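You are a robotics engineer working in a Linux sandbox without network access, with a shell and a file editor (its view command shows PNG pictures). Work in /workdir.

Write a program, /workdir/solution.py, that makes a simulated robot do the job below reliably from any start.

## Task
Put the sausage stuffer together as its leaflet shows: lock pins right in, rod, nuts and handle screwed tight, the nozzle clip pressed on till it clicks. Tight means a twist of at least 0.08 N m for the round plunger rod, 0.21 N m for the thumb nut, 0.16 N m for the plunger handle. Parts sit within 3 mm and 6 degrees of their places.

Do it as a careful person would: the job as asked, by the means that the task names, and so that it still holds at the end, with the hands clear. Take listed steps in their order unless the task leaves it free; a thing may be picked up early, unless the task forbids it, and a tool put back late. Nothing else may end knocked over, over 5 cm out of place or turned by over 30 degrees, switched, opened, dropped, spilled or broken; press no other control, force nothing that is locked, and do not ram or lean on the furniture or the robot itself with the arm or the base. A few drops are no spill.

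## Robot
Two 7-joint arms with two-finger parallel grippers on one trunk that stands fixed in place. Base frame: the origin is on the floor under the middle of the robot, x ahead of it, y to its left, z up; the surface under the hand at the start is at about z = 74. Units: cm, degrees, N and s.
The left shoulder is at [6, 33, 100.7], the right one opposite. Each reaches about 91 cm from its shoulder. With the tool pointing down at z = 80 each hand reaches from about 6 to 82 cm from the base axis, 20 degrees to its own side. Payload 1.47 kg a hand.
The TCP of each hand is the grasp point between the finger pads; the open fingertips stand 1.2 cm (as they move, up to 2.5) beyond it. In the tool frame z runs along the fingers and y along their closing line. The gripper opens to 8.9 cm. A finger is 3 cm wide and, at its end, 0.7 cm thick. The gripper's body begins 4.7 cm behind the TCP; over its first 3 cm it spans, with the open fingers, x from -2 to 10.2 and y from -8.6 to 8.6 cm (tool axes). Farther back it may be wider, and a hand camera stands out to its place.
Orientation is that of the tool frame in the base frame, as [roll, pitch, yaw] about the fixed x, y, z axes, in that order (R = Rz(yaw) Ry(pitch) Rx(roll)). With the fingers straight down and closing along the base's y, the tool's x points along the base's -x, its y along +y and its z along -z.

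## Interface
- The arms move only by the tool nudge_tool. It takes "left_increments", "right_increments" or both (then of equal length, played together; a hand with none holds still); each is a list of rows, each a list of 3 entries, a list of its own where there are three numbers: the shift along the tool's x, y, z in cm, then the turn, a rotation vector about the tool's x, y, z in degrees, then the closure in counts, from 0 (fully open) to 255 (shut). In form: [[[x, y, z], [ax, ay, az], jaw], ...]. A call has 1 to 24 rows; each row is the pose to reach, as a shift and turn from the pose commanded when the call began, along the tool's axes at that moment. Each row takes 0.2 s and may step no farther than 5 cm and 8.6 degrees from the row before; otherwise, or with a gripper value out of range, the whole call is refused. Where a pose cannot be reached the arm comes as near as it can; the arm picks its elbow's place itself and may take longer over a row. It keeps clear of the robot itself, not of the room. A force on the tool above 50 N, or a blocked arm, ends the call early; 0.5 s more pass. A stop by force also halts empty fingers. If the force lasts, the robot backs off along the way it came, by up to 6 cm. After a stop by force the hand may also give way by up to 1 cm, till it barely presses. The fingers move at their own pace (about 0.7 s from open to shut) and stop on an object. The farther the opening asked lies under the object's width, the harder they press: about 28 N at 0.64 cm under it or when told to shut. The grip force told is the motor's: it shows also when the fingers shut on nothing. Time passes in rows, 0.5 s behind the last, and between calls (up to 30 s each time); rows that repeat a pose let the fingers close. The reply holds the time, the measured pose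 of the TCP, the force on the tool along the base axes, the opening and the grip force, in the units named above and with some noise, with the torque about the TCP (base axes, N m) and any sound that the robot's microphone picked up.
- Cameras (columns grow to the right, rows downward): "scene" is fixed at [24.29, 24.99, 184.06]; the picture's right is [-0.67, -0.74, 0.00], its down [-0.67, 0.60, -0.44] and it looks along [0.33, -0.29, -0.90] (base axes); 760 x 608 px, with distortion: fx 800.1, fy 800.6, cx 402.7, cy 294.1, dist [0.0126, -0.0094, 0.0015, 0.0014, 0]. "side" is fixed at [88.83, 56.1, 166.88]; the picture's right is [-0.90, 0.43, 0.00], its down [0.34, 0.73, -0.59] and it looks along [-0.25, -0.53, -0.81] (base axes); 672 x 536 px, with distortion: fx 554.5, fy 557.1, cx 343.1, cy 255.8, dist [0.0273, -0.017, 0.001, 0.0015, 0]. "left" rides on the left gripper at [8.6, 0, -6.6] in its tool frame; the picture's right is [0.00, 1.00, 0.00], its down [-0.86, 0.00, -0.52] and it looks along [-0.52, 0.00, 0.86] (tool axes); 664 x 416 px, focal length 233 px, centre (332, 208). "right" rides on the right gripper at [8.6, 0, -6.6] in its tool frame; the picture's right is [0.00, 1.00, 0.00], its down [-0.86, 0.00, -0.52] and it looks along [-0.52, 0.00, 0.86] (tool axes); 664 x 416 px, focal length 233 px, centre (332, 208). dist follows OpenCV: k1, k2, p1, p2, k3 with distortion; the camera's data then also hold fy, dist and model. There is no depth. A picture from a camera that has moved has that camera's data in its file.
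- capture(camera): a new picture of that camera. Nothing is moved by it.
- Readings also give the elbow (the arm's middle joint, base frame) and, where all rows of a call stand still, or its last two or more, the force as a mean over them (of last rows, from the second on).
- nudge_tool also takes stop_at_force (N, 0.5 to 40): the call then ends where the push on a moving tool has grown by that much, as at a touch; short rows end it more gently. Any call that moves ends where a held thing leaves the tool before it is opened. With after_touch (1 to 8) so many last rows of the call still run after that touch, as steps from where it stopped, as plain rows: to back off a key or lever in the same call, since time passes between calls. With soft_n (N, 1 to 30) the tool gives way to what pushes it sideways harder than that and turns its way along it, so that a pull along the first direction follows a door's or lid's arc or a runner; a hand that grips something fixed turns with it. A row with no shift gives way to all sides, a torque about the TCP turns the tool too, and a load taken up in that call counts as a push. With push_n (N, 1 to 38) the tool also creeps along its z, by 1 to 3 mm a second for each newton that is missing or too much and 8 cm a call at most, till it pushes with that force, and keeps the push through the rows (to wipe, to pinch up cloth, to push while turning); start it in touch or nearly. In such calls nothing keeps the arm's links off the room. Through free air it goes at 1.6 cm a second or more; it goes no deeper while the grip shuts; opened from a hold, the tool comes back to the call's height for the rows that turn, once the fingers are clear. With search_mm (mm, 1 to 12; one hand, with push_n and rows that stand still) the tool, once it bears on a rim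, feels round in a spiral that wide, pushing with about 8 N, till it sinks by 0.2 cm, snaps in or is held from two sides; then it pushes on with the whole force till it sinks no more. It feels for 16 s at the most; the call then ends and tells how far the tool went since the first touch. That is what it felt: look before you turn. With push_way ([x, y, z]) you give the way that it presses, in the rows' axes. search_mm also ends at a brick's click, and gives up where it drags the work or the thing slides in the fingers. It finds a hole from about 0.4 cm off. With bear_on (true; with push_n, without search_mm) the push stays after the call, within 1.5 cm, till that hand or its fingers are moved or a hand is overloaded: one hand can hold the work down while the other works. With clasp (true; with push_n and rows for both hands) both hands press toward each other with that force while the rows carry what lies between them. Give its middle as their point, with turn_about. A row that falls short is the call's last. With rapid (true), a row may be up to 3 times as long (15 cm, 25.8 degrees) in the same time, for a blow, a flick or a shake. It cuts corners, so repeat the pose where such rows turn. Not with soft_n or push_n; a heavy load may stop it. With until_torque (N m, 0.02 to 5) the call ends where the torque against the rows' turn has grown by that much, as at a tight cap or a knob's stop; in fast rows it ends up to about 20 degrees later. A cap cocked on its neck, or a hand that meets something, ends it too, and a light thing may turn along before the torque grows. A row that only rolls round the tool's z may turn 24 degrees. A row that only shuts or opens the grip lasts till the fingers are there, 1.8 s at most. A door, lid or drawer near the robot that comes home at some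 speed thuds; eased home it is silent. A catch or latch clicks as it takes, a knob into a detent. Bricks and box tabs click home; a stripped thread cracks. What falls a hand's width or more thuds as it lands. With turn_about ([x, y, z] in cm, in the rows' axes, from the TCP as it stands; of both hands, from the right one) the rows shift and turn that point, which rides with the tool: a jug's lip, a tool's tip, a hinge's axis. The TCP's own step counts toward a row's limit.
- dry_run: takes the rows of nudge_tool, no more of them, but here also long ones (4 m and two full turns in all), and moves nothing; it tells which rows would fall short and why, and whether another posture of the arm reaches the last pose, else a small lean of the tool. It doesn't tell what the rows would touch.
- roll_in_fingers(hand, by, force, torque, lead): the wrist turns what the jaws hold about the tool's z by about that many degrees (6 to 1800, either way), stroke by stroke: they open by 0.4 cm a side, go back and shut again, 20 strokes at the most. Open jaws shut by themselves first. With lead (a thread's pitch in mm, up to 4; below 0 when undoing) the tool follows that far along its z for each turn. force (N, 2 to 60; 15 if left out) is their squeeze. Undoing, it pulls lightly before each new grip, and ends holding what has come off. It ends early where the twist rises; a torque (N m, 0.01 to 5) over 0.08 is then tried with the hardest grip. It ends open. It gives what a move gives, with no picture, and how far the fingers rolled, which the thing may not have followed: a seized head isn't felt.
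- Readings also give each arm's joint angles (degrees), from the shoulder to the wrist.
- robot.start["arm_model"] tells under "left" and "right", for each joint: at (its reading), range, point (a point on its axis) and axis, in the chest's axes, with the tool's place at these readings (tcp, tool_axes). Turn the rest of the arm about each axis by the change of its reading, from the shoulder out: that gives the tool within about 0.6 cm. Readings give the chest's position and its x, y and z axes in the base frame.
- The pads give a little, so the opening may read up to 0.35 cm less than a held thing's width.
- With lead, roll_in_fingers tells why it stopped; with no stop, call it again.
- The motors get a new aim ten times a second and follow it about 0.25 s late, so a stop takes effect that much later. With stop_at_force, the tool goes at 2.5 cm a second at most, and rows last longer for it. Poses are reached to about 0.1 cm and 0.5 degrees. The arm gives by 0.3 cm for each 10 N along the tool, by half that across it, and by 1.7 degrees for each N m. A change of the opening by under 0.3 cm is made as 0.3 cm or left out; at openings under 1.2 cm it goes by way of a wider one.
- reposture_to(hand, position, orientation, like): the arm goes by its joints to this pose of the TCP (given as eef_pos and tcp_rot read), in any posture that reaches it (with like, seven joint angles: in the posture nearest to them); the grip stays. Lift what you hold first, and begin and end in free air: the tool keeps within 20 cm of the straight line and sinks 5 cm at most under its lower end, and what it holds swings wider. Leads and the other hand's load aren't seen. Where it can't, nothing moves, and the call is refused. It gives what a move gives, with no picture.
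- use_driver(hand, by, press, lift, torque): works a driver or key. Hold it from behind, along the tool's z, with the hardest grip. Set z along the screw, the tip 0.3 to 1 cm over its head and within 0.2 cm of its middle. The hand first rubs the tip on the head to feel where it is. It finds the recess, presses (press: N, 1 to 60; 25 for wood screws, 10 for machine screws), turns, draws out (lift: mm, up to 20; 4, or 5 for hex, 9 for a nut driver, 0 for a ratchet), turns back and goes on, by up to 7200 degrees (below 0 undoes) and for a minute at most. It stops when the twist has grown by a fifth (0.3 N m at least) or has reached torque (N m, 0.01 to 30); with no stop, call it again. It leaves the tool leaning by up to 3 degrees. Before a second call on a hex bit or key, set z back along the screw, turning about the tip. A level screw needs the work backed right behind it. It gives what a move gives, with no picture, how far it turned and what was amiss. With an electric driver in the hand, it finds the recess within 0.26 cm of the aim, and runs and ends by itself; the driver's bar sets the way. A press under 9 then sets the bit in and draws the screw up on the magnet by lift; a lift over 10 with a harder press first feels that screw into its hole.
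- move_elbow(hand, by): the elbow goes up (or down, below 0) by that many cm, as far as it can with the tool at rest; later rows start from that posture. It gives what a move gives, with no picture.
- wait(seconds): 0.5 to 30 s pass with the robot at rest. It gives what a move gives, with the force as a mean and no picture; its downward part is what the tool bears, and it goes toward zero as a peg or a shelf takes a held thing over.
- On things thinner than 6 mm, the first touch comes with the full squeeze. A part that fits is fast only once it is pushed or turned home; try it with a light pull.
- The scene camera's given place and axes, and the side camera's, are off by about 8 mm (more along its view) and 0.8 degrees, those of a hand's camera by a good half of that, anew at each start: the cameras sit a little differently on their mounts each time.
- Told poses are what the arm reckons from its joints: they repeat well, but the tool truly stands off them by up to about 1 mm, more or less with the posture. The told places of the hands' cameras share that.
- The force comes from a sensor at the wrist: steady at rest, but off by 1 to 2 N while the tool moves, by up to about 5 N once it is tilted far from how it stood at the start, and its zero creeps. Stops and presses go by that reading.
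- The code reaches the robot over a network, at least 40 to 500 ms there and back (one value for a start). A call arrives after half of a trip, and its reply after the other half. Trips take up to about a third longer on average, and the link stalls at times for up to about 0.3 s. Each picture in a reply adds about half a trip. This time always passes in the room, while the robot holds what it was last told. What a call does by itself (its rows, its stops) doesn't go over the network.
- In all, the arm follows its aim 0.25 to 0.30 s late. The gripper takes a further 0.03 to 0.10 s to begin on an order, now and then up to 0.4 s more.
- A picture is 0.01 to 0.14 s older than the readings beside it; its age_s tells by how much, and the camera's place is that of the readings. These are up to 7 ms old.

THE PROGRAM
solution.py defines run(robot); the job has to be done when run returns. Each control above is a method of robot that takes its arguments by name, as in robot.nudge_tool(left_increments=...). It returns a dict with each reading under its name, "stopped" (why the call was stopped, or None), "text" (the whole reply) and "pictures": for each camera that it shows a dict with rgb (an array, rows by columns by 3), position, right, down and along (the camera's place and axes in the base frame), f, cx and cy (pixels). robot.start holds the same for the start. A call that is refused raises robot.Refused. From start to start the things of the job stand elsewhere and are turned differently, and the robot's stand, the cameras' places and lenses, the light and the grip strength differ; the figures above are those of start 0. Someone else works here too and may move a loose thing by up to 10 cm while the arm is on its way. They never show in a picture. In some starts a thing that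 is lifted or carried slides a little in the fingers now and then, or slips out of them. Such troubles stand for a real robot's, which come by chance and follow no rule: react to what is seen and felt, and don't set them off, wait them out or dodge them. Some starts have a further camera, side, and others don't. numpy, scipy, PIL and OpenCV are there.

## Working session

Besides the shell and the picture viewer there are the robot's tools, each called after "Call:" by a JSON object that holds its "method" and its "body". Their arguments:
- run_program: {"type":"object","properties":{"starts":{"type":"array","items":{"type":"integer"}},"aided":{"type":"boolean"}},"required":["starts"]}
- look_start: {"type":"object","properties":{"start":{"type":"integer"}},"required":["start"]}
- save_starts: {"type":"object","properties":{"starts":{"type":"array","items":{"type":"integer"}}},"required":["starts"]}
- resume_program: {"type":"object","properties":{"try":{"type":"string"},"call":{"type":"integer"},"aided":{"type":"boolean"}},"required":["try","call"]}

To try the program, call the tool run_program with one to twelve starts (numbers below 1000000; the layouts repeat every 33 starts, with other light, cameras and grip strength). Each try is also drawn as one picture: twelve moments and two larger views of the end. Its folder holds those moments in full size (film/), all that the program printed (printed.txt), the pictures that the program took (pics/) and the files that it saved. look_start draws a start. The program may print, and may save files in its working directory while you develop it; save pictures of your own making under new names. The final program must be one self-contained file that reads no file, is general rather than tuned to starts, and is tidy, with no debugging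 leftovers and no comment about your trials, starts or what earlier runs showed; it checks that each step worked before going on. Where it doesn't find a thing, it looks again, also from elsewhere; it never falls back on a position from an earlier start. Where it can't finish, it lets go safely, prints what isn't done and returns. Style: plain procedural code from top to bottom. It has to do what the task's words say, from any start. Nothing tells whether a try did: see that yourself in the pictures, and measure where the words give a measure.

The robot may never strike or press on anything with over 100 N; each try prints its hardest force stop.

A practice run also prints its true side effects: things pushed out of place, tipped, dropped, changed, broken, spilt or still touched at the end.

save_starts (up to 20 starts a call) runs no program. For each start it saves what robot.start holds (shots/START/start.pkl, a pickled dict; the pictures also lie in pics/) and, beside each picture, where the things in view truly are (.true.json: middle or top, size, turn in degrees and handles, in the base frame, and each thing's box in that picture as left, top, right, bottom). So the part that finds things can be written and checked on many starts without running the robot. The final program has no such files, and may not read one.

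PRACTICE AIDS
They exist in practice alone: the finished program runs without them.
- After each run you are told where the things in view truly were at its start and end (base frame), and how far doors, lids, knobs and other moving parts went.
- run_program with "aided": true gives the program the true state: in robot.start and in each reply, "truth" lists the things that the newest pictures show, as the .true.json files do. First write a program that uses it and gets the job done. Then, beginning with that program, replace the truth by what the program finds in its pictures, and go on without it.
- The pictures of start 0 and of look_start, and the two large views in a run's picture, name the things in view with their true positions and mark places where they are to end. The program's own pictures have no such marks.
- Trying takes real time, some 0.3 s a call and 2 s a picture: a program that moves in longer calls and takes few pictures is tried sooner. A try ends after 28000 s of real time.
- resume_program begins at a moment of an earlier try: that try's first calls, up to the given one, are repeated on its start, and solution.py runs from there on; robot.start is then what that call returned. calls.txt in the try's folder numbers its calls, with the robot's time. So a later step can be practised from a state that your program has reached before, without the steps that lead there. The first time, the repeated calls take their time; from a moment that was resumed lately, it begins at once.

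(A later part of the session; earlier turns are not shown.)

```bash
cd /workdir && cat src/90_run* src/70_handling*
```

```text
# ---------------------------------------------------------------- the job

def confirm(hand, name):
    """See that a part is on its seat, from more sides if the first look leaves a doubt."""
    views = [look(hand)]
    refit_machine(views[0])
    for second in (False, True):
        views += close_views(hand, apply(places[name], middle_of(name))) if second else []
        pose, share = refit(name, views, (0.25, 0.25, 0.25, 2, 2, 4))
        offset = apply(pose, middle_of(name)) - apply(seat_of(name), middle_of(name))
        if share > 0.4 and abs(offset).max() < 0.45 and angle_between(pose[:3, 2], Z) < 6:
            return
    fitted.remove(name)
    note_lost(name, places[name])
    raise Trouble(f"the {name} is not on its seat")


def bring_to_seat(name):
    """Get a part on to its seat, and return the hand that holds it there or looks at it."""
    hand = "left" if SEATS[name][1, 3] >= 0 else "right"
    there = name in places and entered(name, places[name])
    hand = hand if there else fetch(name)
    if name == "rod" and name not in fitted:
        hold_piston(OTHER[hand])
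    else:
        make_way_for(hand)
    if not there:
        sounds.clear()
        (start_thread if kind_of(name) in SCREWED else insert)(hand, name)
    elif kind_of(name) in SCREWED and name not in fitted:
        take_hold(name, [hand])
    else:
        set_jaws(hand, WIDEST)
        close_views(hand, apply(places[name], middle_of(name)))
    return hand


def fit_part(name):
    kind, hand = kind_of(name), bring_to_seat(name)
    if hand in held:
        if kind in SCREWED:
            screw_tight(hand, name)
        if kind == "rod":
            draw_back(OTHER[hand])
            make_way_for(hand)
            centre_plunger(hand)
        if kind == "clip":
            bring(hand, shift(z=-1.0) @ load_pose(hand), 0.15, stop_at_force=24)
        let_go(hand)
    note_fitted(name)
    if kind in ("gasket", "seal"):
        level_ring(hand, name)
    elif kind == "pin":
        push_pin_home(name)
    else:
        confirm(press_clip(hand) if kind == "clip" else hand, name)


def get_clear(hand):
    """Take a hand, and what it holds, back from whatever it is close to."""
    tool = arms[hand]["pose"]
    if hand in held:
        name = held[hand][0]
        if name == "base" or arms[hand]["threaded"]:
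            return let_go(hand)
        way, offset = places["base"][:3, :3] @ way_of(name), load_pose(hand)[:3, 3] - seat_of(name)[:3, 3]
        if np.linalg.norm(np.cross(offset, way)) < 2:
            draw_out(hand, -way * max(0, TRAVELS[kind_of(name)] + 2 + offset @ way))
        elif arm_gap(hand, arms[hand]["joints"], obstacles()) < 1.5:
            glide(hand, shift(z=2) @ tool, 0.5, stop_at_force=8)
    elif lost or hand_gap(np.vstack([obstacles(), arm_solids(OTHER[hand])]), tool, arms[hand]["width"]) < 1.5:
        if apart(tool, rest_pose(hand)) > 2:
            draw_back(hand, 1.2 * (arms[hand]["jaw"] == 255))


def recover(start_afresh):
    """Get the hands clear, and know again where each part is."""
    for hand in sorted(HANDS, key=lambda hand: hand in held):
        get_clear(hand)
    for hand in list(held) if start_afresh else ():
        set_down(hand)
    if lost or start_afresh:
        find_lost()


def keep_trying(step, *arguments):
    """Do a step; after each trouble put things in order and try it again. Returns whether it was done."""
    tried.clear()
    for attempt in range(8):
        try:
            if attempt and step is not survey:
                recover(attempt % 2 == 0)
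            step(*arguments)
            return True
        except (Trouble, link["robot"].Refused) as trouble:
            print(f"Trouble: {trouble}.")
            if "cannot be found" in str(trouble):
                break
    return False


def finish():
    """Leave nothing in the hands and take them well clear."""
    for hand in HANDS:
        with contextlib.suppress(Trouble, link["robot"].Refused):
            get_clear(hand)
    for hand in sorted(HANDS, key=lambda hand: -arms[hand]["pose"][0, 3]):
        with contextlib.suppress(Trouble, link["robot"].Refused):
            if hand in held:
                set_down(hand)
            travel(hand, rest_pose(hand))


def run(robot):
    link["robot"] = robot
    take_readings(robot.start)
    for hand in HANDS:
        learn_wood(hand, robot.start["pictures"][hand])
    find_wall(view_from("right", robot.start["pictures"]["right"]))
    left = list(STEPS)
    if keep_trying(survey) and keep_trying(bring_base_near):
        while left and keep_trying(fit_part, left[0]):
            left.pop(0)
    finish()
    print("Not done: " + ", ".join(left) + "." if left else "The sausage stuffer is put together.")


# ---------------------------------------------------------------- taking and putting

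def grasp(name, grip, spread=ON_BENCH):
    """Go to a part, look at it once more, and close the fingers on it."""
    hand = grip["hand"]
    tried.append((name, hand, grip["tool"][:3, 2] + grip["tool"][:3, 0]))
    set_jaws(hand, grip["opening"])
    travel(hand, grip["tool"] @ shift(z=-STANDOFF), grip["posture"])
    view = look(hand)
    pose, share = refit(name, [view], spread)
    if share < 0.65:
        pose, share = max((pose, share + 0.1), refit(name, [view], np.multiply(spread, 3), 30), key=lambda result: result[1])
    if share < 0.45:
        note_lost(name, places[name])
        raise Trouble(f"the {name} is not where it was")
    places[name] = pose
    tool = pose @ inverse(grip["grip"])
    if apart(grip["tool"], tool) > 1.5:
        raise Trouble(f"the {name} has moved")
    glide(hand, tool @ shift(z=1 - STANDOFF))
    if not glide(hand, tool, 0.5, stop_at_force=8):
        raise Trouble(f"the fingers met something on their way to the {name}")
    set_jaws(hand, 0)
    if not -0.5 < arms[hand]["width"] - grip["width"] < 0.4:
        set_jaws(hand, grip["opening"])
        raise Trouble(f"the fingers did not close on the {name} as they should")
    arms[hand].update(gripped=arms[hand]["width"], threaded=False)


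def note_grip(name, grip):
    offset = (inverse(arms[grip["hand"]]["pose"]) @ places.pop(name))[:3, 3] - grip["grip"][:3, 3]
    held[grip["hand"]] = name, shift(offset[0], 0, offset[2]) @ grip["grip"]


def take(name, grip):
    """Pick a part up and see how it lies in the fingers."""
    hand = grip["hand"]
    make_way_for(hand)
    grasp(name, grip)
    note_grip(name, grip)
    if not draw_out(hand, lift_of(name) * Z):
        raise Trouble(f"the {name} does not come away")
    check_grip(look(hand))


def draw_out(hand, offset):
    """Move the part in the hand by an offset, or leave it where it is if something holds it. Returns whether it came."""
    start = arms[hand]["aim"]
    if glide(hand, shift(*offset) @ start, 0.5, stop_at_force=12) or not arms[hand]["stopped"]:
        return True
    glide(hand, start, 0.3, stop_at_force=20)
    let_go(hand)
    return False


def check_grip(view):
    """Note how the part lies in the fingers. Returns whether it has slid in them or cannot be made out."""
    hand = view["hand"]
    name, before = held[hand]
    grip, share = refit_held(view)
    if share < 0.8:
        far, better = refit_held(view, SLID, 40)
        grip, share = (far, better) if better > share + 0.13 else (grip, share)
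    if share < 0.3:
        return True
    held[hand] = name, grip
    change = step_between(before, grip)
    return np.linalg.norm(change[:3]) > 0.7 or np.linalg.norm(change[3:]) > 6


def grip_of(hand):
    return {"grip": held[hand][1], "width": arms[hand]["width"], "opening": min(arms[hand]["width"] + 1.2, WIDEST)}


def draw_back(hand, opening=1.2):
    """Open the fingers by so much and draw them back."""
    set_jaws(hand, arms[hand]["width"] + opening)
    glide(hand, arms[hand]["aim"] @ shift(z=-STANDOFF), 0.8)


def let_go(hand):
    name, grip = held.pop(hand)
    places[name] = arms[hand]["pose"] @ grip
    draw_back(hand, 0.65 if kind_of(name) in ("pin", "seal", "gasket") else 1.2)


def hand_over(giver, plan):
    """Pass a part to the other hand."""
    taker, name = OTHER[giver], held[giver][0]
    make_way_for(giver)
    travel(giver, plan["place"] @ inverse(held[giver][1]), plan["offering"])
    check_grip(look(giver))
    load = held.pop(giver)
    places[name] = arms[giver]["pose"] @ load[1]
    try:
        grasp(name, dict(plan, tool=places[name] @ inverse(plan["grip"])), IN_AIR)
    except Trouble:
        lost.pop(name, None)
        places.pop(name, None)
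        held[giver] = load
        raise
    note_grip(name, plan)
    draw_back(giver)
    check_grip(look(taker))
    make_way_for(taker)


def work_room(base):
    """The room that the hands need round the base and under the nozzle."""
    return moved_solids(joined(box((-7.5, 7.5), (-12.5, 12.5), (0, 6)), box((-16, 0), (-4, 4), (0, 6)))["solids"], base)


def free_spots(name, rest, keep_free):
    """Poses on the open bench for a part that is to lie so, in several headings."""
    solids, spots = np.vstack([solids_of(other for other in places if other != name), keep_free]), []
    side = np.clip(places[name][1, 3], -20, 20) if name in places else 0
    headings = turned(name, [rest])
    for pose in headings[::1 + len(headings) // 9]:
        options, chosen = [], []
        for x, y in itertools.product(range(36, 70, 3), range(-33, 40, 3)):
            balls = placed(part_skin(kind_of(name)), shift(x, y) @ pose)
            space = gap(solids, balls) if balls[:, 0].min() > 31 and balls[:, 1].min() > ROOM["wall"] + 9 else 0
            options += [(2 * (4 - space) + np.hypot(x - 48, y - side) / 10, x, y)] if space > 1.5 else []
        for cost, x, y in sorted(options):
            if len(chosen) < (3 if len(headings) > 1 else 8) and all(np.hypot(x - u, y - v) > 8 for _, u, v in chosen):
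                chosen.append((cost, x, y))
        spots += [(cost, shift(x, y) @ pose) for cost, x, y in chosen]
    return spots


def good_spots(name, rest, base, keep_free):
    """Free spots, each with the cost of fitting the part from there when its turn has come, the best first."""
    spots, rated, now, costs = free_spots(name, rest, np.vstack([keep_free, work_room(base)])), [], dict(places), {}

    def afterwards(hand, grip):
        if (hand, grip_key(grip)) not in costs:
            costs[hand, grip_key(grip)] = seating(hand, name, grip)[0]
        return costs[hand, grip_key(grip)]

    places.update({step: base @ SEATS[step] for step in ("base",) + STEPS[:STEPS.index(name)] if step not in fitted})
    for cost, spot in spots:
        places[name] = spot
        grip = choose_grip(name, afterwards)
        rated.append((cost / 2 + (grip["total"] if grip else 20), spot))
    places.clear()
    places.update(now)
    return sorted(rated, key=lambda pair: pair[0])


def spot_groups(name, rests, base, keep_free):
    """Groups of spots for a part, each with its cost; those of the handiest rest and the least cost come first."""
    for rest in rests:
        rated = good_spots(name, rest, base, keep_free)
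        for start, end in ((0, 2), (2, 6), (6, 40)):
            if rated[start:end]:
                yield rated[start][0], [spot for _, spot in rated[start:end]]


def put_down(hand, spots):
    """Lay the part in the hand on the best of these spots."""
    name = held[hand][0]
    for _ in range(3):
        _, spot, posture = leaving(hand, name, grip_of(hand), spots, 2.5 * Z)
        if spot is None:
            raise Trouble(f"there is nowhere to put the {name} down")
        travel(hand, shift(z=2.5) @ spot @ inverse(held[hand][1]), posture)
        if not check_grip(look(hand)):
            break
    glide(hand, shift(z=0.6) @ spot @ inverse(held[hand][1]), 0.8, stop_at_force=5)
    glide(hand, shift(z=-0.3) @ spot @ inverse(held[hand][1]), 0.2, stop_at_force=3)
    let_go(hand)
    places[name] = spot
    places[name], share = refit(name, [look(hand)])
    if share < 0.45:
        note_lost(name, spot)
        raise Trouble(f"the {name} did not stay where it was put")


def move_part(name, rests, base, keep_free, limit=np.inf):
    """Move a loose part to a free spot that costs less than the limit. Returns whether there was a way."""
    for cost, spots in spot_groups(name, rests, base, keep_free):
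        grip = choose_grip(name, lambda hand, grip: leaving(hand, name, grip, spots, 2.5 * Z)[0]) if cost < limit else None
        if grip and grip["total"] < 9:
            take(name, grip)
            put_down(grip["hand"], spots)
            return True
    return False


def put_aside(name, base, keep_free):
    if not move_part(name, [resting(name, places[name])], base, keep_free):
        raise Trouble(f"the {name} cannot be moved out of the way")


def set_down(hand):
    """Lay down the part in the hand."""
    name = held[hand][0]
    groups = spot_groups(name, rests_of(name), places["base"], solids_of([]))
    put_down(hand, next((spots for _, spots in groups if leaving(hand, name, grip_of(hand), spots, 2.5 * Z)[0] < 9), []))


def loose_parts():
    return [name for name in places if name in SEATS and name not in ["base"] + fitted]


def plan_pickup(name, without=()):
    """The best grip for a part: to fit it at once, else to pass it to the other hand, else to lay it down nearer."""
    grip = choose_grip(name, lambda hand, grip: seating(hand, name, grip)[0], without=without)
    if grip is None and kind_of(name) in PASSED:
        wanted = {hand: seating_grips(OTHER[hand], name) for hand in HANDS}
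        grip = choose_grip(name, lambda hand, grip: meeting(hand, grip, wanted[hand])["total"], without=without)
    return grip


def pick_up(name):
    """Take a part, or its twin if that is easier to get at; or else clear the way to it, or lay it down better."""
    for twin in [other for other in loose_parts() if kind_of(other) == kind_of(name) and other != name] + [name]:
        grip = plan_pickup(name)
        if grip:
            break
        places[name], places[twin] = places[twin], places[name]
    if grip:
        if grip["total"] < 7.5 or kind_of(name) in PASSED[:2] or not move_part(name, rests_of(name)[:1], places["base"], solids_of([]), grip["total"] - 2):
            take(name, grip)
        return
    movable = [other for other in loose_parts() if other != name and kind_of(other) not in ("post", "rod")]
    movable.sort(key=lambda other: gap(solids_of([other]), np.r_[places[name][:3, 3] - (6, 0, 0), 20][None]))
    if move_part(name, rests_of(name), places["base"], solids_of([]), 20):
        return
    for without in [[other] for other in movable[:3]] + [movable]:
        grip = plan_pickup(name, without) or choose_grip(name, lambda hand, grip: 0, without=without)
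        if grip:
            hand = joined(pad_shape(grip["opening"]), linkage_shape(grip["opening"]), HOUSING, CAMERA, tube(6, -40, -15))
            needed = np.vstack([moved_solids(hand["solids"], grip["tool"] @ shift(z=-back)) for back in (0, STANDOFF)])
            spaces = {other: gap(needed, placed(part_skin(kind_of(other)), places[other])) for other in without}
            if spaces and min(spaces.values()) < 1:
                return put_aside(min(spaces, key=spaces.get), places["base"], needed)
    if not move_part(name, rests_of(name), places["base"], solids_of([])):
        raise Trouble(f"no hand can get at the {name}")


def fetch(name):
    """Get a part into a hand so that it can be fitted, and return that hand."""
    for _ in range(7):
        hand, part = next(((hand, held[hand][0]) for hand in held), (None, None))
        if hand is None:
            pick_up(name)
        elif part == name and seating(hand, name, grip_of(hand))[0] < np.inf:
            return hand
        else:
            plan = meeting(hand, grip_of(hand), seating_grips(OTHER[hand], name) if part == name and kind_of(name) in PASSED else [])
            if plan["total"] < np.inf:
                hand_over(hand, plan)
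            else:
                set_down(hand)
    raise Trouble(f"no hand gets a good grip on the {name}")


def swept_by_base(goal):
    step = step_between(places["base"], goal)
    plate = box((-6.6, 6.6), (-10.8, 10.8), (0, 6))["solids"]
    return np.vstack([moved_solids(plate, stepped(places["base"], step * share)) for share in np.linspace(0, 1, 5)])


def in_the_way(solids, space):
    return [name for name in places if name != "base" and gap(solids, placed(part_skin(kind_of(name)), places[name])) < space]


def base_goal():
    """Where both hands reach down on to the finished stuffer, with the least clearing up to get it there."""
    best = np.inf, None
    for x, y in itertools.product(range(56, 67), range(-8, 11)):
        goal = shift(x, y, places["base"][2, 3])
        cost = np.linalg.norm(goal[:2, 3] - places["base"][:2, 3]) / 10
        cost += sum(1.5 * ramp(spare_reach(hand, goal @ shift(z=28) @ DOWN), 4.5, 0.5) ** 2 + reach_cost(hand, [goal @ shift(z=28) @ DOWN]) for hand in HANDS)
        if cost < best[0]:
            swept = swept_by_base(goal)
            cost += sum(1 if name in SEATS else 0.5 for name in in_the_way(swept, 2.2)) + 99 * any(name not in SEATS for name in in_the_way(swept, 0.8))
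            best = min(best, (cost, goal), key=lambda pair: pair[0])
    return best[1]


def bring_base_near():
    """The base is too heavy to lift, so it is slid along the bench."""
    goal = base_goal()
    if apart(places["base"], goal) < 1.5:
        return
    swept = swept_by_base(goal)
    for name in loose_parts():
        if name in in_the_way(np.vstack([swept, work_room(goal)]) if name == "clip" else swept, 2.2):
            put_aside(name, goal, swept)
    way = [stepped(places["base"], step_between(places["base"], goal) * share) for share in (0.25, 0.5, 0.75, 1)]
    grip = choose_grip("base", lambda hand, grip: sum(leaving(hand, "base", grip, [pose], 0 * Z)[0] for pose in way) / 4)
    if grip is None:
        raise Trouble("no hand can slide the base nearer")
    hand = grip["hand"]
    make_way_for(hand)
    grasp("base", grip)
    held[hand] = "base", inverse(arms[hand]["pose"]) @ places.pop("base")
    glide(hand, goal @ inverse(held[hand][1]), 0.6)
    let_go(hand)
    places["base"] = levelled(places["base"], goal[2, 3])
    places["base"], share = refit("base", [look(hand)])
    if share < 0.5:
        note_lost("base", places["base"])
        raise Trouble("the base is not where it was slid to")
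```

```bash
cd /workdir && cat src/60_grasp* src/65_survey* 
```

```text
# ---------------------------------------------------------------- choosing a grip
# A hold is a point of a part, the axis along which the fingers close on it, its width there,
# the room to leave on each side, how far below the point the pads may go, and a cost.

HOLDS = {
    "base": [((0, 0, 6.8), Y, 8.0, 0.44, 0.6, 0)],
    "gasket": [((0, 4.26, 0.29), Y, 0.92, 0.7, 0.2, 0)],
    "seal": [((0, 3.49, 0.39), Y, 1.03, 0.55, 0.17, 0)],
    "piston": [((0, 0, 2.75), Y, 2.4, 1.0, 0.55, 0)],
    "rod": [((0, 0, 10.6), Y, 1.4, 0.8, 0.9, 0), ((0, 0, 8.0), Y, 1.4, 0.8, 2, 1), ((0, 0, 5.5), Y, 1.4, 0.8, 2, 1), ((0, 0, 2.0), Y, 1.4, 0.8, 2, 2)],
    "barrel": [((0, 0, z), Y, 8.7, 0.09, 2.2, cost) for z, cost in ((7, 0), (5.5, 0.5), (8.5, 0.5))],
    "post": [((0, 0, z), axis, 1.4, 0.7, 2, cost) for z, cost in ((9, 0), (11.5, 0.5), (14, 1), (15.3, 1)) for axis in (X, Y)],
    "pin": [((0.9, 0, 0), Y, 1.85, 0.8, 0.8, 0)],
    "crossbar": [((0, y, 0.7), X, 3.2, 0.9, 0.55, abs(y) / 2) for y in (0, 3)] + [((0, 4, 0.7), Z, 1.4, 0.9, 1.4, 1)],
    "nut": [((0, 0, 1.15), Y, 2.94, 0.9, 0.65, 0)],
    "handle": [((0, 0, 2.1), X, 2.1, 0.9, 1.0, 0), ((0, 0, 1.57), Z, 3.14, 0.9, 0.9, 0), ((0, 3.8, 1.57), Z, 3.14, 0.9, 0.9, 0.5)],
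    "nozzle": [((-3.9, 0, 0), Y, 2.15, 0.8, 0.9, 0)],
    "clip": [((0, 0, 0.3), Y, 5.9, 0.7, 0.9, 0), ((0, 0, 0.7), Z, 1.38, 0.5, 0.6, 3), ((0, 0, 0.7), X, 1.38, 0.7, 0.6, 3)],
}
# How far each part goes in, along its way, from where it can first touch.
TRAVELS = {"gasket": 1.4, "piston": 0.2, "seal": 1.0, "rod": 1.35, "barrel": 16.8, "post": 3.3, "pin": 3.0, "crossbar": 5.4,
           "nut": 1.25, "handle": 1.3, "nozzle": 3.7, "clip": 1.4}
LEADING = {"barrel": (0.0, 0, 0), "post": (0.0, 0, 0), "pin": (5.0, 0, 0), "nozzle": (0.0, 0, 0)}
SHORT = {"gasket": 1.6, "seal": 1.0, "pin": 1.4}
STANDOFF = 5.0
MEETING_PLACE = (42, 0, 98)
SCREWED = ("rod", "nut", "handle")
PASSED = ("rod", "post", "crossbar", "handle", "nozzle", "clip", "barrel")


def way_of(name):
    return X if kind_of(name) == "pin" else -Z


def grips_of(name, pose, holds=None):
    """All ways to take a part that lies so."""
    grips, seen = [], set()
    for (point, axis, width, slack, sink, cost), twin in itertools.product(holds or HOLDS[kind_of(name)], SYMMETRIES[kind_of(name)]):
        point, axis = apply(pose @ twin, point), (pose @ twin)[:3, :3] @ axis
        if abs(axis[2]) > 0.3:
            continue
        sink = min(sink, point[2] - BENCH - 0.17)
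        for tilt, flip in itertools.product(range(-75, 76, 15), (0, 180)):
            sine, cosine = abs(np.sin(np.radians(tilt))), np.cos(np.radians(tilt))
            inset = min(1.5, max(sink / 2, sink - 1.3 * cosine) / max(sine, 1e-3))
            depth = min(1.5, (sink - inset * sine) / cosine)
            upright = aimed(point, axis * axis[2] - Z, np.cross(Z, axis))
            tool = upright @ turn(y=-tilt) @ shift(np.sign(tilt) * (inset - 1.5), 0, depth - fingertip(width)) @ turn(z=flip)
            key = tuple(np.round(tool[:3].ravel() + 0.013, 1))
            if key not in seen:
                seen.add(key)
                grips.append({"tool": tool, "grip": inverse(tool) @ pose, "width": width, "opening": min(width + 2 * slack, WIDEST),
                              "cost": cost + (tilt / (50 if sink > 0.45 else 8)) ** 2 + 0.3 * (1.5 - inset) / sink, "twin": twin})
    return grips


def grip_key(grip):
    """The same for grips that differ only by the part's symmetry."""
    return tuple(np.round((grip["grip"] @ grip["twin"])[:3].ravel() + 0.013, 1))


def crowding(others, poses, width, in_room=True):
    """The cost of coming close to other things at these poses of the hand; infinite where it would touch."""
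    fingers = housing = 4.0
    for tool in poses:
        fingers = min(fingers, gap(others, placed(finger_skin(round(width, 1)), tool)))
        housing = min(housing, housing_gap(others, tool))
        housing = min(housing, gap(ROOM["solids"], placed(linkage_skin(round(width, 1)), tool))) if in_room else housing
        if min(fingers, housing) < 0.08:
            return np.inf
    return 3 * ramp(fingers, 1.0, 0.08) ** 2 + 3 * ramp(housing, 2.0, 0.08) ** 2


def reach_cost(hand, poses):
    spare = min(spare_reach(hand, tool) for tool in poses)
    return np.inf if spare < 0.25 else 2 * ramp(spare, 3, 0.25) ** 2


def lift_of(name):
    """Far enough up to be clear of the rack or of whatever the part lies beside."""
    return 4.5 if kind_of(name) in ("post", "rod") else 2.0


def taking(hand, name, grip, without=()):
    """The cost of taking a part with this grip, and the posture for it."""
    tool = grip["tool"]
    approach = [tool @ shift(z=-back) for back in (0, 2.5, STANDOFF)]
    lifted = shift(z=lift_of(name)) @ tool
    cost = reach_cost(hand, [tool, lifted, approach[-1]])
    others, own = solids_of(other for other in places if other not in (name, *without)), np.vstack([ROOM["solids"], solids_of([name])])
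    if cost == np.inf or min(hand_gap(own, pose, grip["opening"]) for pose in approach[:2]) < 0.03:
        return np.inf, None
    cost += max(crowding(others, approach, grip["opening"]), crowding(others, [tool, lifted], grip["width"]))
    if cost == np.inf:
        return np.inf, None
    posture, awkward = best_posture(hand, tool, np.vstack([ROOM["solids"], others]), onward=(approach[-1], lifted))
    return cost + awkward, posture


def leaving(hand, name, grip, goals, back):
    """The cheapest of these goals for a part so gripped, which comes to it from the offset back: cost, goal and posture."""
    others = solids_of(other for other in places if other != name)
    options = []
    for goal in goals:
        tool = goal @ inverse(grip["grip"])
        cost = reach_cost(hand, [tool, shift(*back) @ tool]) if tool[2, 2] < 0.1 else np.inf
        if cost < np.inf:
            options.append((cost + strain(hand, postures_for(hand, tool)).min(initial=np.inf), cost, goal, tool))
    best = np.inf, None, None
    for bound, cost, goal, tool in sorted(options, key=lambda option: option[0]):
        if bound >= best[0]:
            break
        if hand_gap(ROOM["solids"], tool, grip["width"]) < 0.03:
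            continue
        cost += crowding(others, [shift(*share * back) @ tool for share in (0, 0.3, 0.6, 1)], grip["width"]) / 2
        if cost < np.inf:
            cost += crowding(others, [tool @ shift(z=-away) for away in (0, 2.5, STANDOFF)], min(grip["width"] + 0.55, WIDEST)) / 2
        if cost < best[0]:
            onward = shift(*back) @ tool, tool @ shift(z=-STANDOFF)
            posture, awkward = best_posture(hand, tool, np.vstack([ROOM["solids"], others]), onward=onward)
            best = min(best, (cost + awkward, goal, posture), key=lambda option: option[0])
    return best


def choose_grip(name, afterwards, hands=HANDS, without=()):
    """The best hand and grip for a part, given afterwards(hand, grip), the cost of what is to be done with it."""
    options = []
    for hand, grip in itertools.product(hands, grips_of(name, places[name])):
        again = sum((name, hand) == earlier[:2] and angle_between(grip["tool"][:3, 2] + grip["tool"][:3, 0], earlier[2]) < 20 for earlier in tried)
        grip = dict(grip, cost=grip["cost"] + 1.2 * max(again - 1, 0))
        cost = grip["cost"] + reach_cost(hand, [grip["tool"], shift(z=lift_of(name)) @ grip["tool"]])
        if cost < np.inf:
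            options.append((cost, hand, grip))
    best, later = {"total": np.inf}, {}
    for bound, hand, grip in sorted(options, key=lambda option: option[0]):
        key = hand, grip_key(grip)
        if bound + later.get(key, 0) >= best["total"]:
            continue
        cost, posture = taking(hand, name, grip, without)
        if cost + grip["cost"] < best["total"] and key not in later:
            later[key] = afterwards(hand, grip)
        if cost + grip["cost"] + later.get(key, 0) < best["total"]:
            best = dict(grip, hand=hand, posture=posture, total=cost + grip["cost"] + later[key])
    return best if best["total"] < np.inf else None


def seat_of(name):
    return places["base"] @ SEATS[name]


def blindness(name, grip, way):
    """The cost of a grip from which the camera cannot watch the part's leading end go in."""
    eye = apply(inverse(grip["grip"]), MOUNT[:3, 3])
    point = np.array(LEADING.get(kind_of(name), (0.0, 0.0, 0.0))) + (kind_of(name) == "barrel") * 4.4 * unit(eye * (1, 1, 0))
    off_axis, off_middle = angle_between(point - eye, way), angle_between(apply(grip["grip"], point) - MOUNT[:3, 3], MOUNT[:3, 2])
    return 4 * ramp(off_axis, 22, 10) + 4 * ramp(off_axis, 55, 85) ** 2 + 6 * ramp(off_middle, 30, 42)


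def on_axis(grip):
    """Whether the wrist can screw a part that is so gripped."""
    return grip["grip"][2, 2] < -0.995 and np.hypot(*grip["grip"][:2, 3]) < 0.6


def seating(hand, name, grip):
    """The best way to bring a part, so gripped, to its seat."""
    kind, seat = kind_of(name), seat_of(name)
    if (kind in SCREWED and not on_axis(grip)) or (kind == "clip" and grip["width"] < 5):
        return np.inf, None, None
    way = seat[:3, :3] @ way_of(name)
    short = SHORT.get(kind, 0)
    goals = [shift(*-short * way) @ seat @ twin for twin in SYMMETRIES[kind]]
    if kind == "rod" and arms[OTHER[hand]]["jaw"] == 255 and OTHER[hand] not in held:
        goals = [goal for goal in goals if (goal @ inverse(grip["grip"]))[:2, 0] @ arms[OTHER[hand]]["pose"][:2, 2] > 0]
    cost, goal, posture = leaving(hand, name, grip, goals, -max(TRAVELS[kind] + 2 - short, 2.5) * way)
    return cost + (blindness(name, grip, way_of(name)) if kind in LEADING else 0), goal, posture


def choose_touch(tools, back, width, without, hands=HANDS):
    """The best hand and pose, of these, for a push with empty fingers that comes from the offset back."""
    others = solids_of(name for name in places if name not in without)
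    best = {"total": np.inf}
    for hand, (cost, tool) in itertools.product(hands, tools):
        way = [shift(*share * back) @ tool for share in (0, 0.5, 1)]
        cost += reach_cost(hand, way)
        cost += crowding(others, way, width) if cost < best["total"] else np.inf
        if cost < best["total"]:
            posture, awkward = best_posture(hand, tool, np.vstack([ROOM["solids"], others]), onward=way[-1:])
            best = min(best, {"total": cost + awkward, "hand": hand, "tool": tool, "posture": posture}, key=lambda option: option["total"])
    if best["total"] == np.inf:
        raise Trouble(f"no hand can press on the {without[0]}")
    return best["hand"], best["tool"], best["posture"]


def seating_grips(hand, name):
    """The grips with which a hand could fit a part, the best first."""
    costs, grips = {}, []
    for grip in grips_of(name, seat_of(name)):
        key = grip_key(grip)
        if key not in costs:
            costs[key] = grip["cost"] + seating(hand, name, grip)[0]
        if costs[key] < np.inf:
            grips.append(dict(grip, hand=hand, total=costs[key]))
    return sorted(grips, key=lambda grip: grip["total"])


def meeting(giver, given, wanted):
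    """How the part, so gripped, can be passed on into one of the wanted grips: that grip with its place and postures."""
    taker, solids = OTHER[giver], obstacles()
    fingers = moved_solids(joined(pad_shape(given["opening"]), linkage_shape(given["opening"]), HOUSING, CAMERA)["solids"], inverse(given["grip"]))
    pairs = []
    for grip in wanted:
        if len(pairs) < 12 and angle_between(grip["grip"][2, :3], given["grip"][2, :3]) > 70:
            poses = [inverse(grip["grip"]) @ shift(z=-back) for back in (0, 2.5, STANDOFF)]
            pairs += [(grip["total"] + cost, grip) for cost in [crowding(fingers, poses, grip["opening"], False)] if cost < np.inf]
    best = {"total": np.inf}
    for bound, grip in sorted(pairs, key=lambda pair: pair[0])[:3]:
        grips = {giver: given["grip"], taker: grip["grip"]}
        frame = aimed(inverse(grips[taker])[:3, 3], grips["right"][2, :3] - grips["left"][2, :3], (0.6, 0.5, 0.4))
        for spin, swing in itertools.product(range(0, 360, 30), (0, 25, -25)):
            pose = shift(*MEETING_PLACE) @ turn(x=swing - 90) @ turn(z=spin) @ inverse(frame)
            tools = {hand: pose @ inverse(grips[hand]) for hand in HANDS}
            if all(tool[2, 2] < 0.2 and hand_gap(solids, tool @ shift(z=-2), WIDEST) > 2 for tool in tools.values()):
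                postures = {hand: best_posture(hand, tools[hand], solids) for hand in HANDS}
                total = bound + sum(cost for _, cost in postures.values()) / 2
                if total < best["total"]:
                    best = dict(grip, total=total, place=pose, posture=postures[taker][0], offering=postures[giver][0])
    return best


# ---------------------------------------------------------------- looking round

def look_from(hand, tools):
    """Take a picture from the first of these poses that the hand can get to. Returns a list of it, or an empty one."""
    solids = np.vstack([obstacles(), arm_solids(OTHER[hand])])
    for tool in tools:
        if spare_reach(hand, tool) > 1.5 and hand_gap(solids, tool, WIDEST) > 3 and best_posture(hand, tool, solids)[1] < 6:
            travel(hand, tool)
            return [look(hand)]
    return []


def bench_views(hand, offset):
    """Pictures of a hand's half of the bench."""
    make_way_for(hand)
    if hand not in held:
        set_jaws(hand, WIDEST)
    views = []
    side = np.sign(SHOULDERS[hand][1])
    for x, y, tilt, yaw in ((39, 12, 0, 0), (56, 13, 15, 5), (57, 30, 15, 20), (39, 29, 0, 25)):
        views += look_from(hand, (shift(x - back + offset[0], side * (y + offset[1]), 102 + up) @ turn(z=-side * yaw) @ turn(y=-tilt) @ DOWN
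                                  for back, up in ((0, 0), (0, 4), (4, 8), (10, 8))))
    return views


def close_views(hand, point):
    """Pictures of a place from several sides."""
    make_way_for(hand)
    ahead, views = heading(point - SHOULDERS[hand]), []
    for bearing, roll, slants in ((ahead, 0, range(30, 70, 5)), (ahead, 180, range(-10, 40, 5)), (ahead * 2.5, 0, range(55, 80, 5))):
        views += look_from(hand, (viewpoint(point, distance, bearing, slant, roll) for slant in slants for distance in (21, 25)))
    return views


def on_bench(view, grid):
    """The pixels of a grid of points, and which of these the picture shows."""
    seen = apply(inverse(camera_of(view)), grid)
    pixels = pixels_of(view, seen)
    shown = (seen[..., 2] > 1) & (pixels > 0).all(-1) & (pixels < view["shades"].shape[1::-1]).all(-1)
    shown[shown] = ~hidden(view["robot"], camera_of(view)[:3, 3], grid[shown], margin=-0.3)
    return pixels, shown


def find_wall(view):
    """The wall stands where the bench's wood ends on the right, and no nearer than the elbow is now."""
    ys = np.arange(-42, -70, -0.2)
    pixels, shown = on_bench(view, np.stack(np.meshgrid(np.arange(30, 60), ys, BENCH), axis=-1)[:, :, 0])
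    shades = sample(view["shades"], pixels)
    warmth = np.ma.median(np.ma.array(shades[..., 1:].sum(2) / (shades[..., 0] + 12), mask=~shown), axis=1)
    edge = ys[3 + (warmth[:-6] - warmth[6:]).argmax()]
    set_wall(0)
    set_wall(min(edge, wall_room("right", arms["right"]["joints"])[0]))
```

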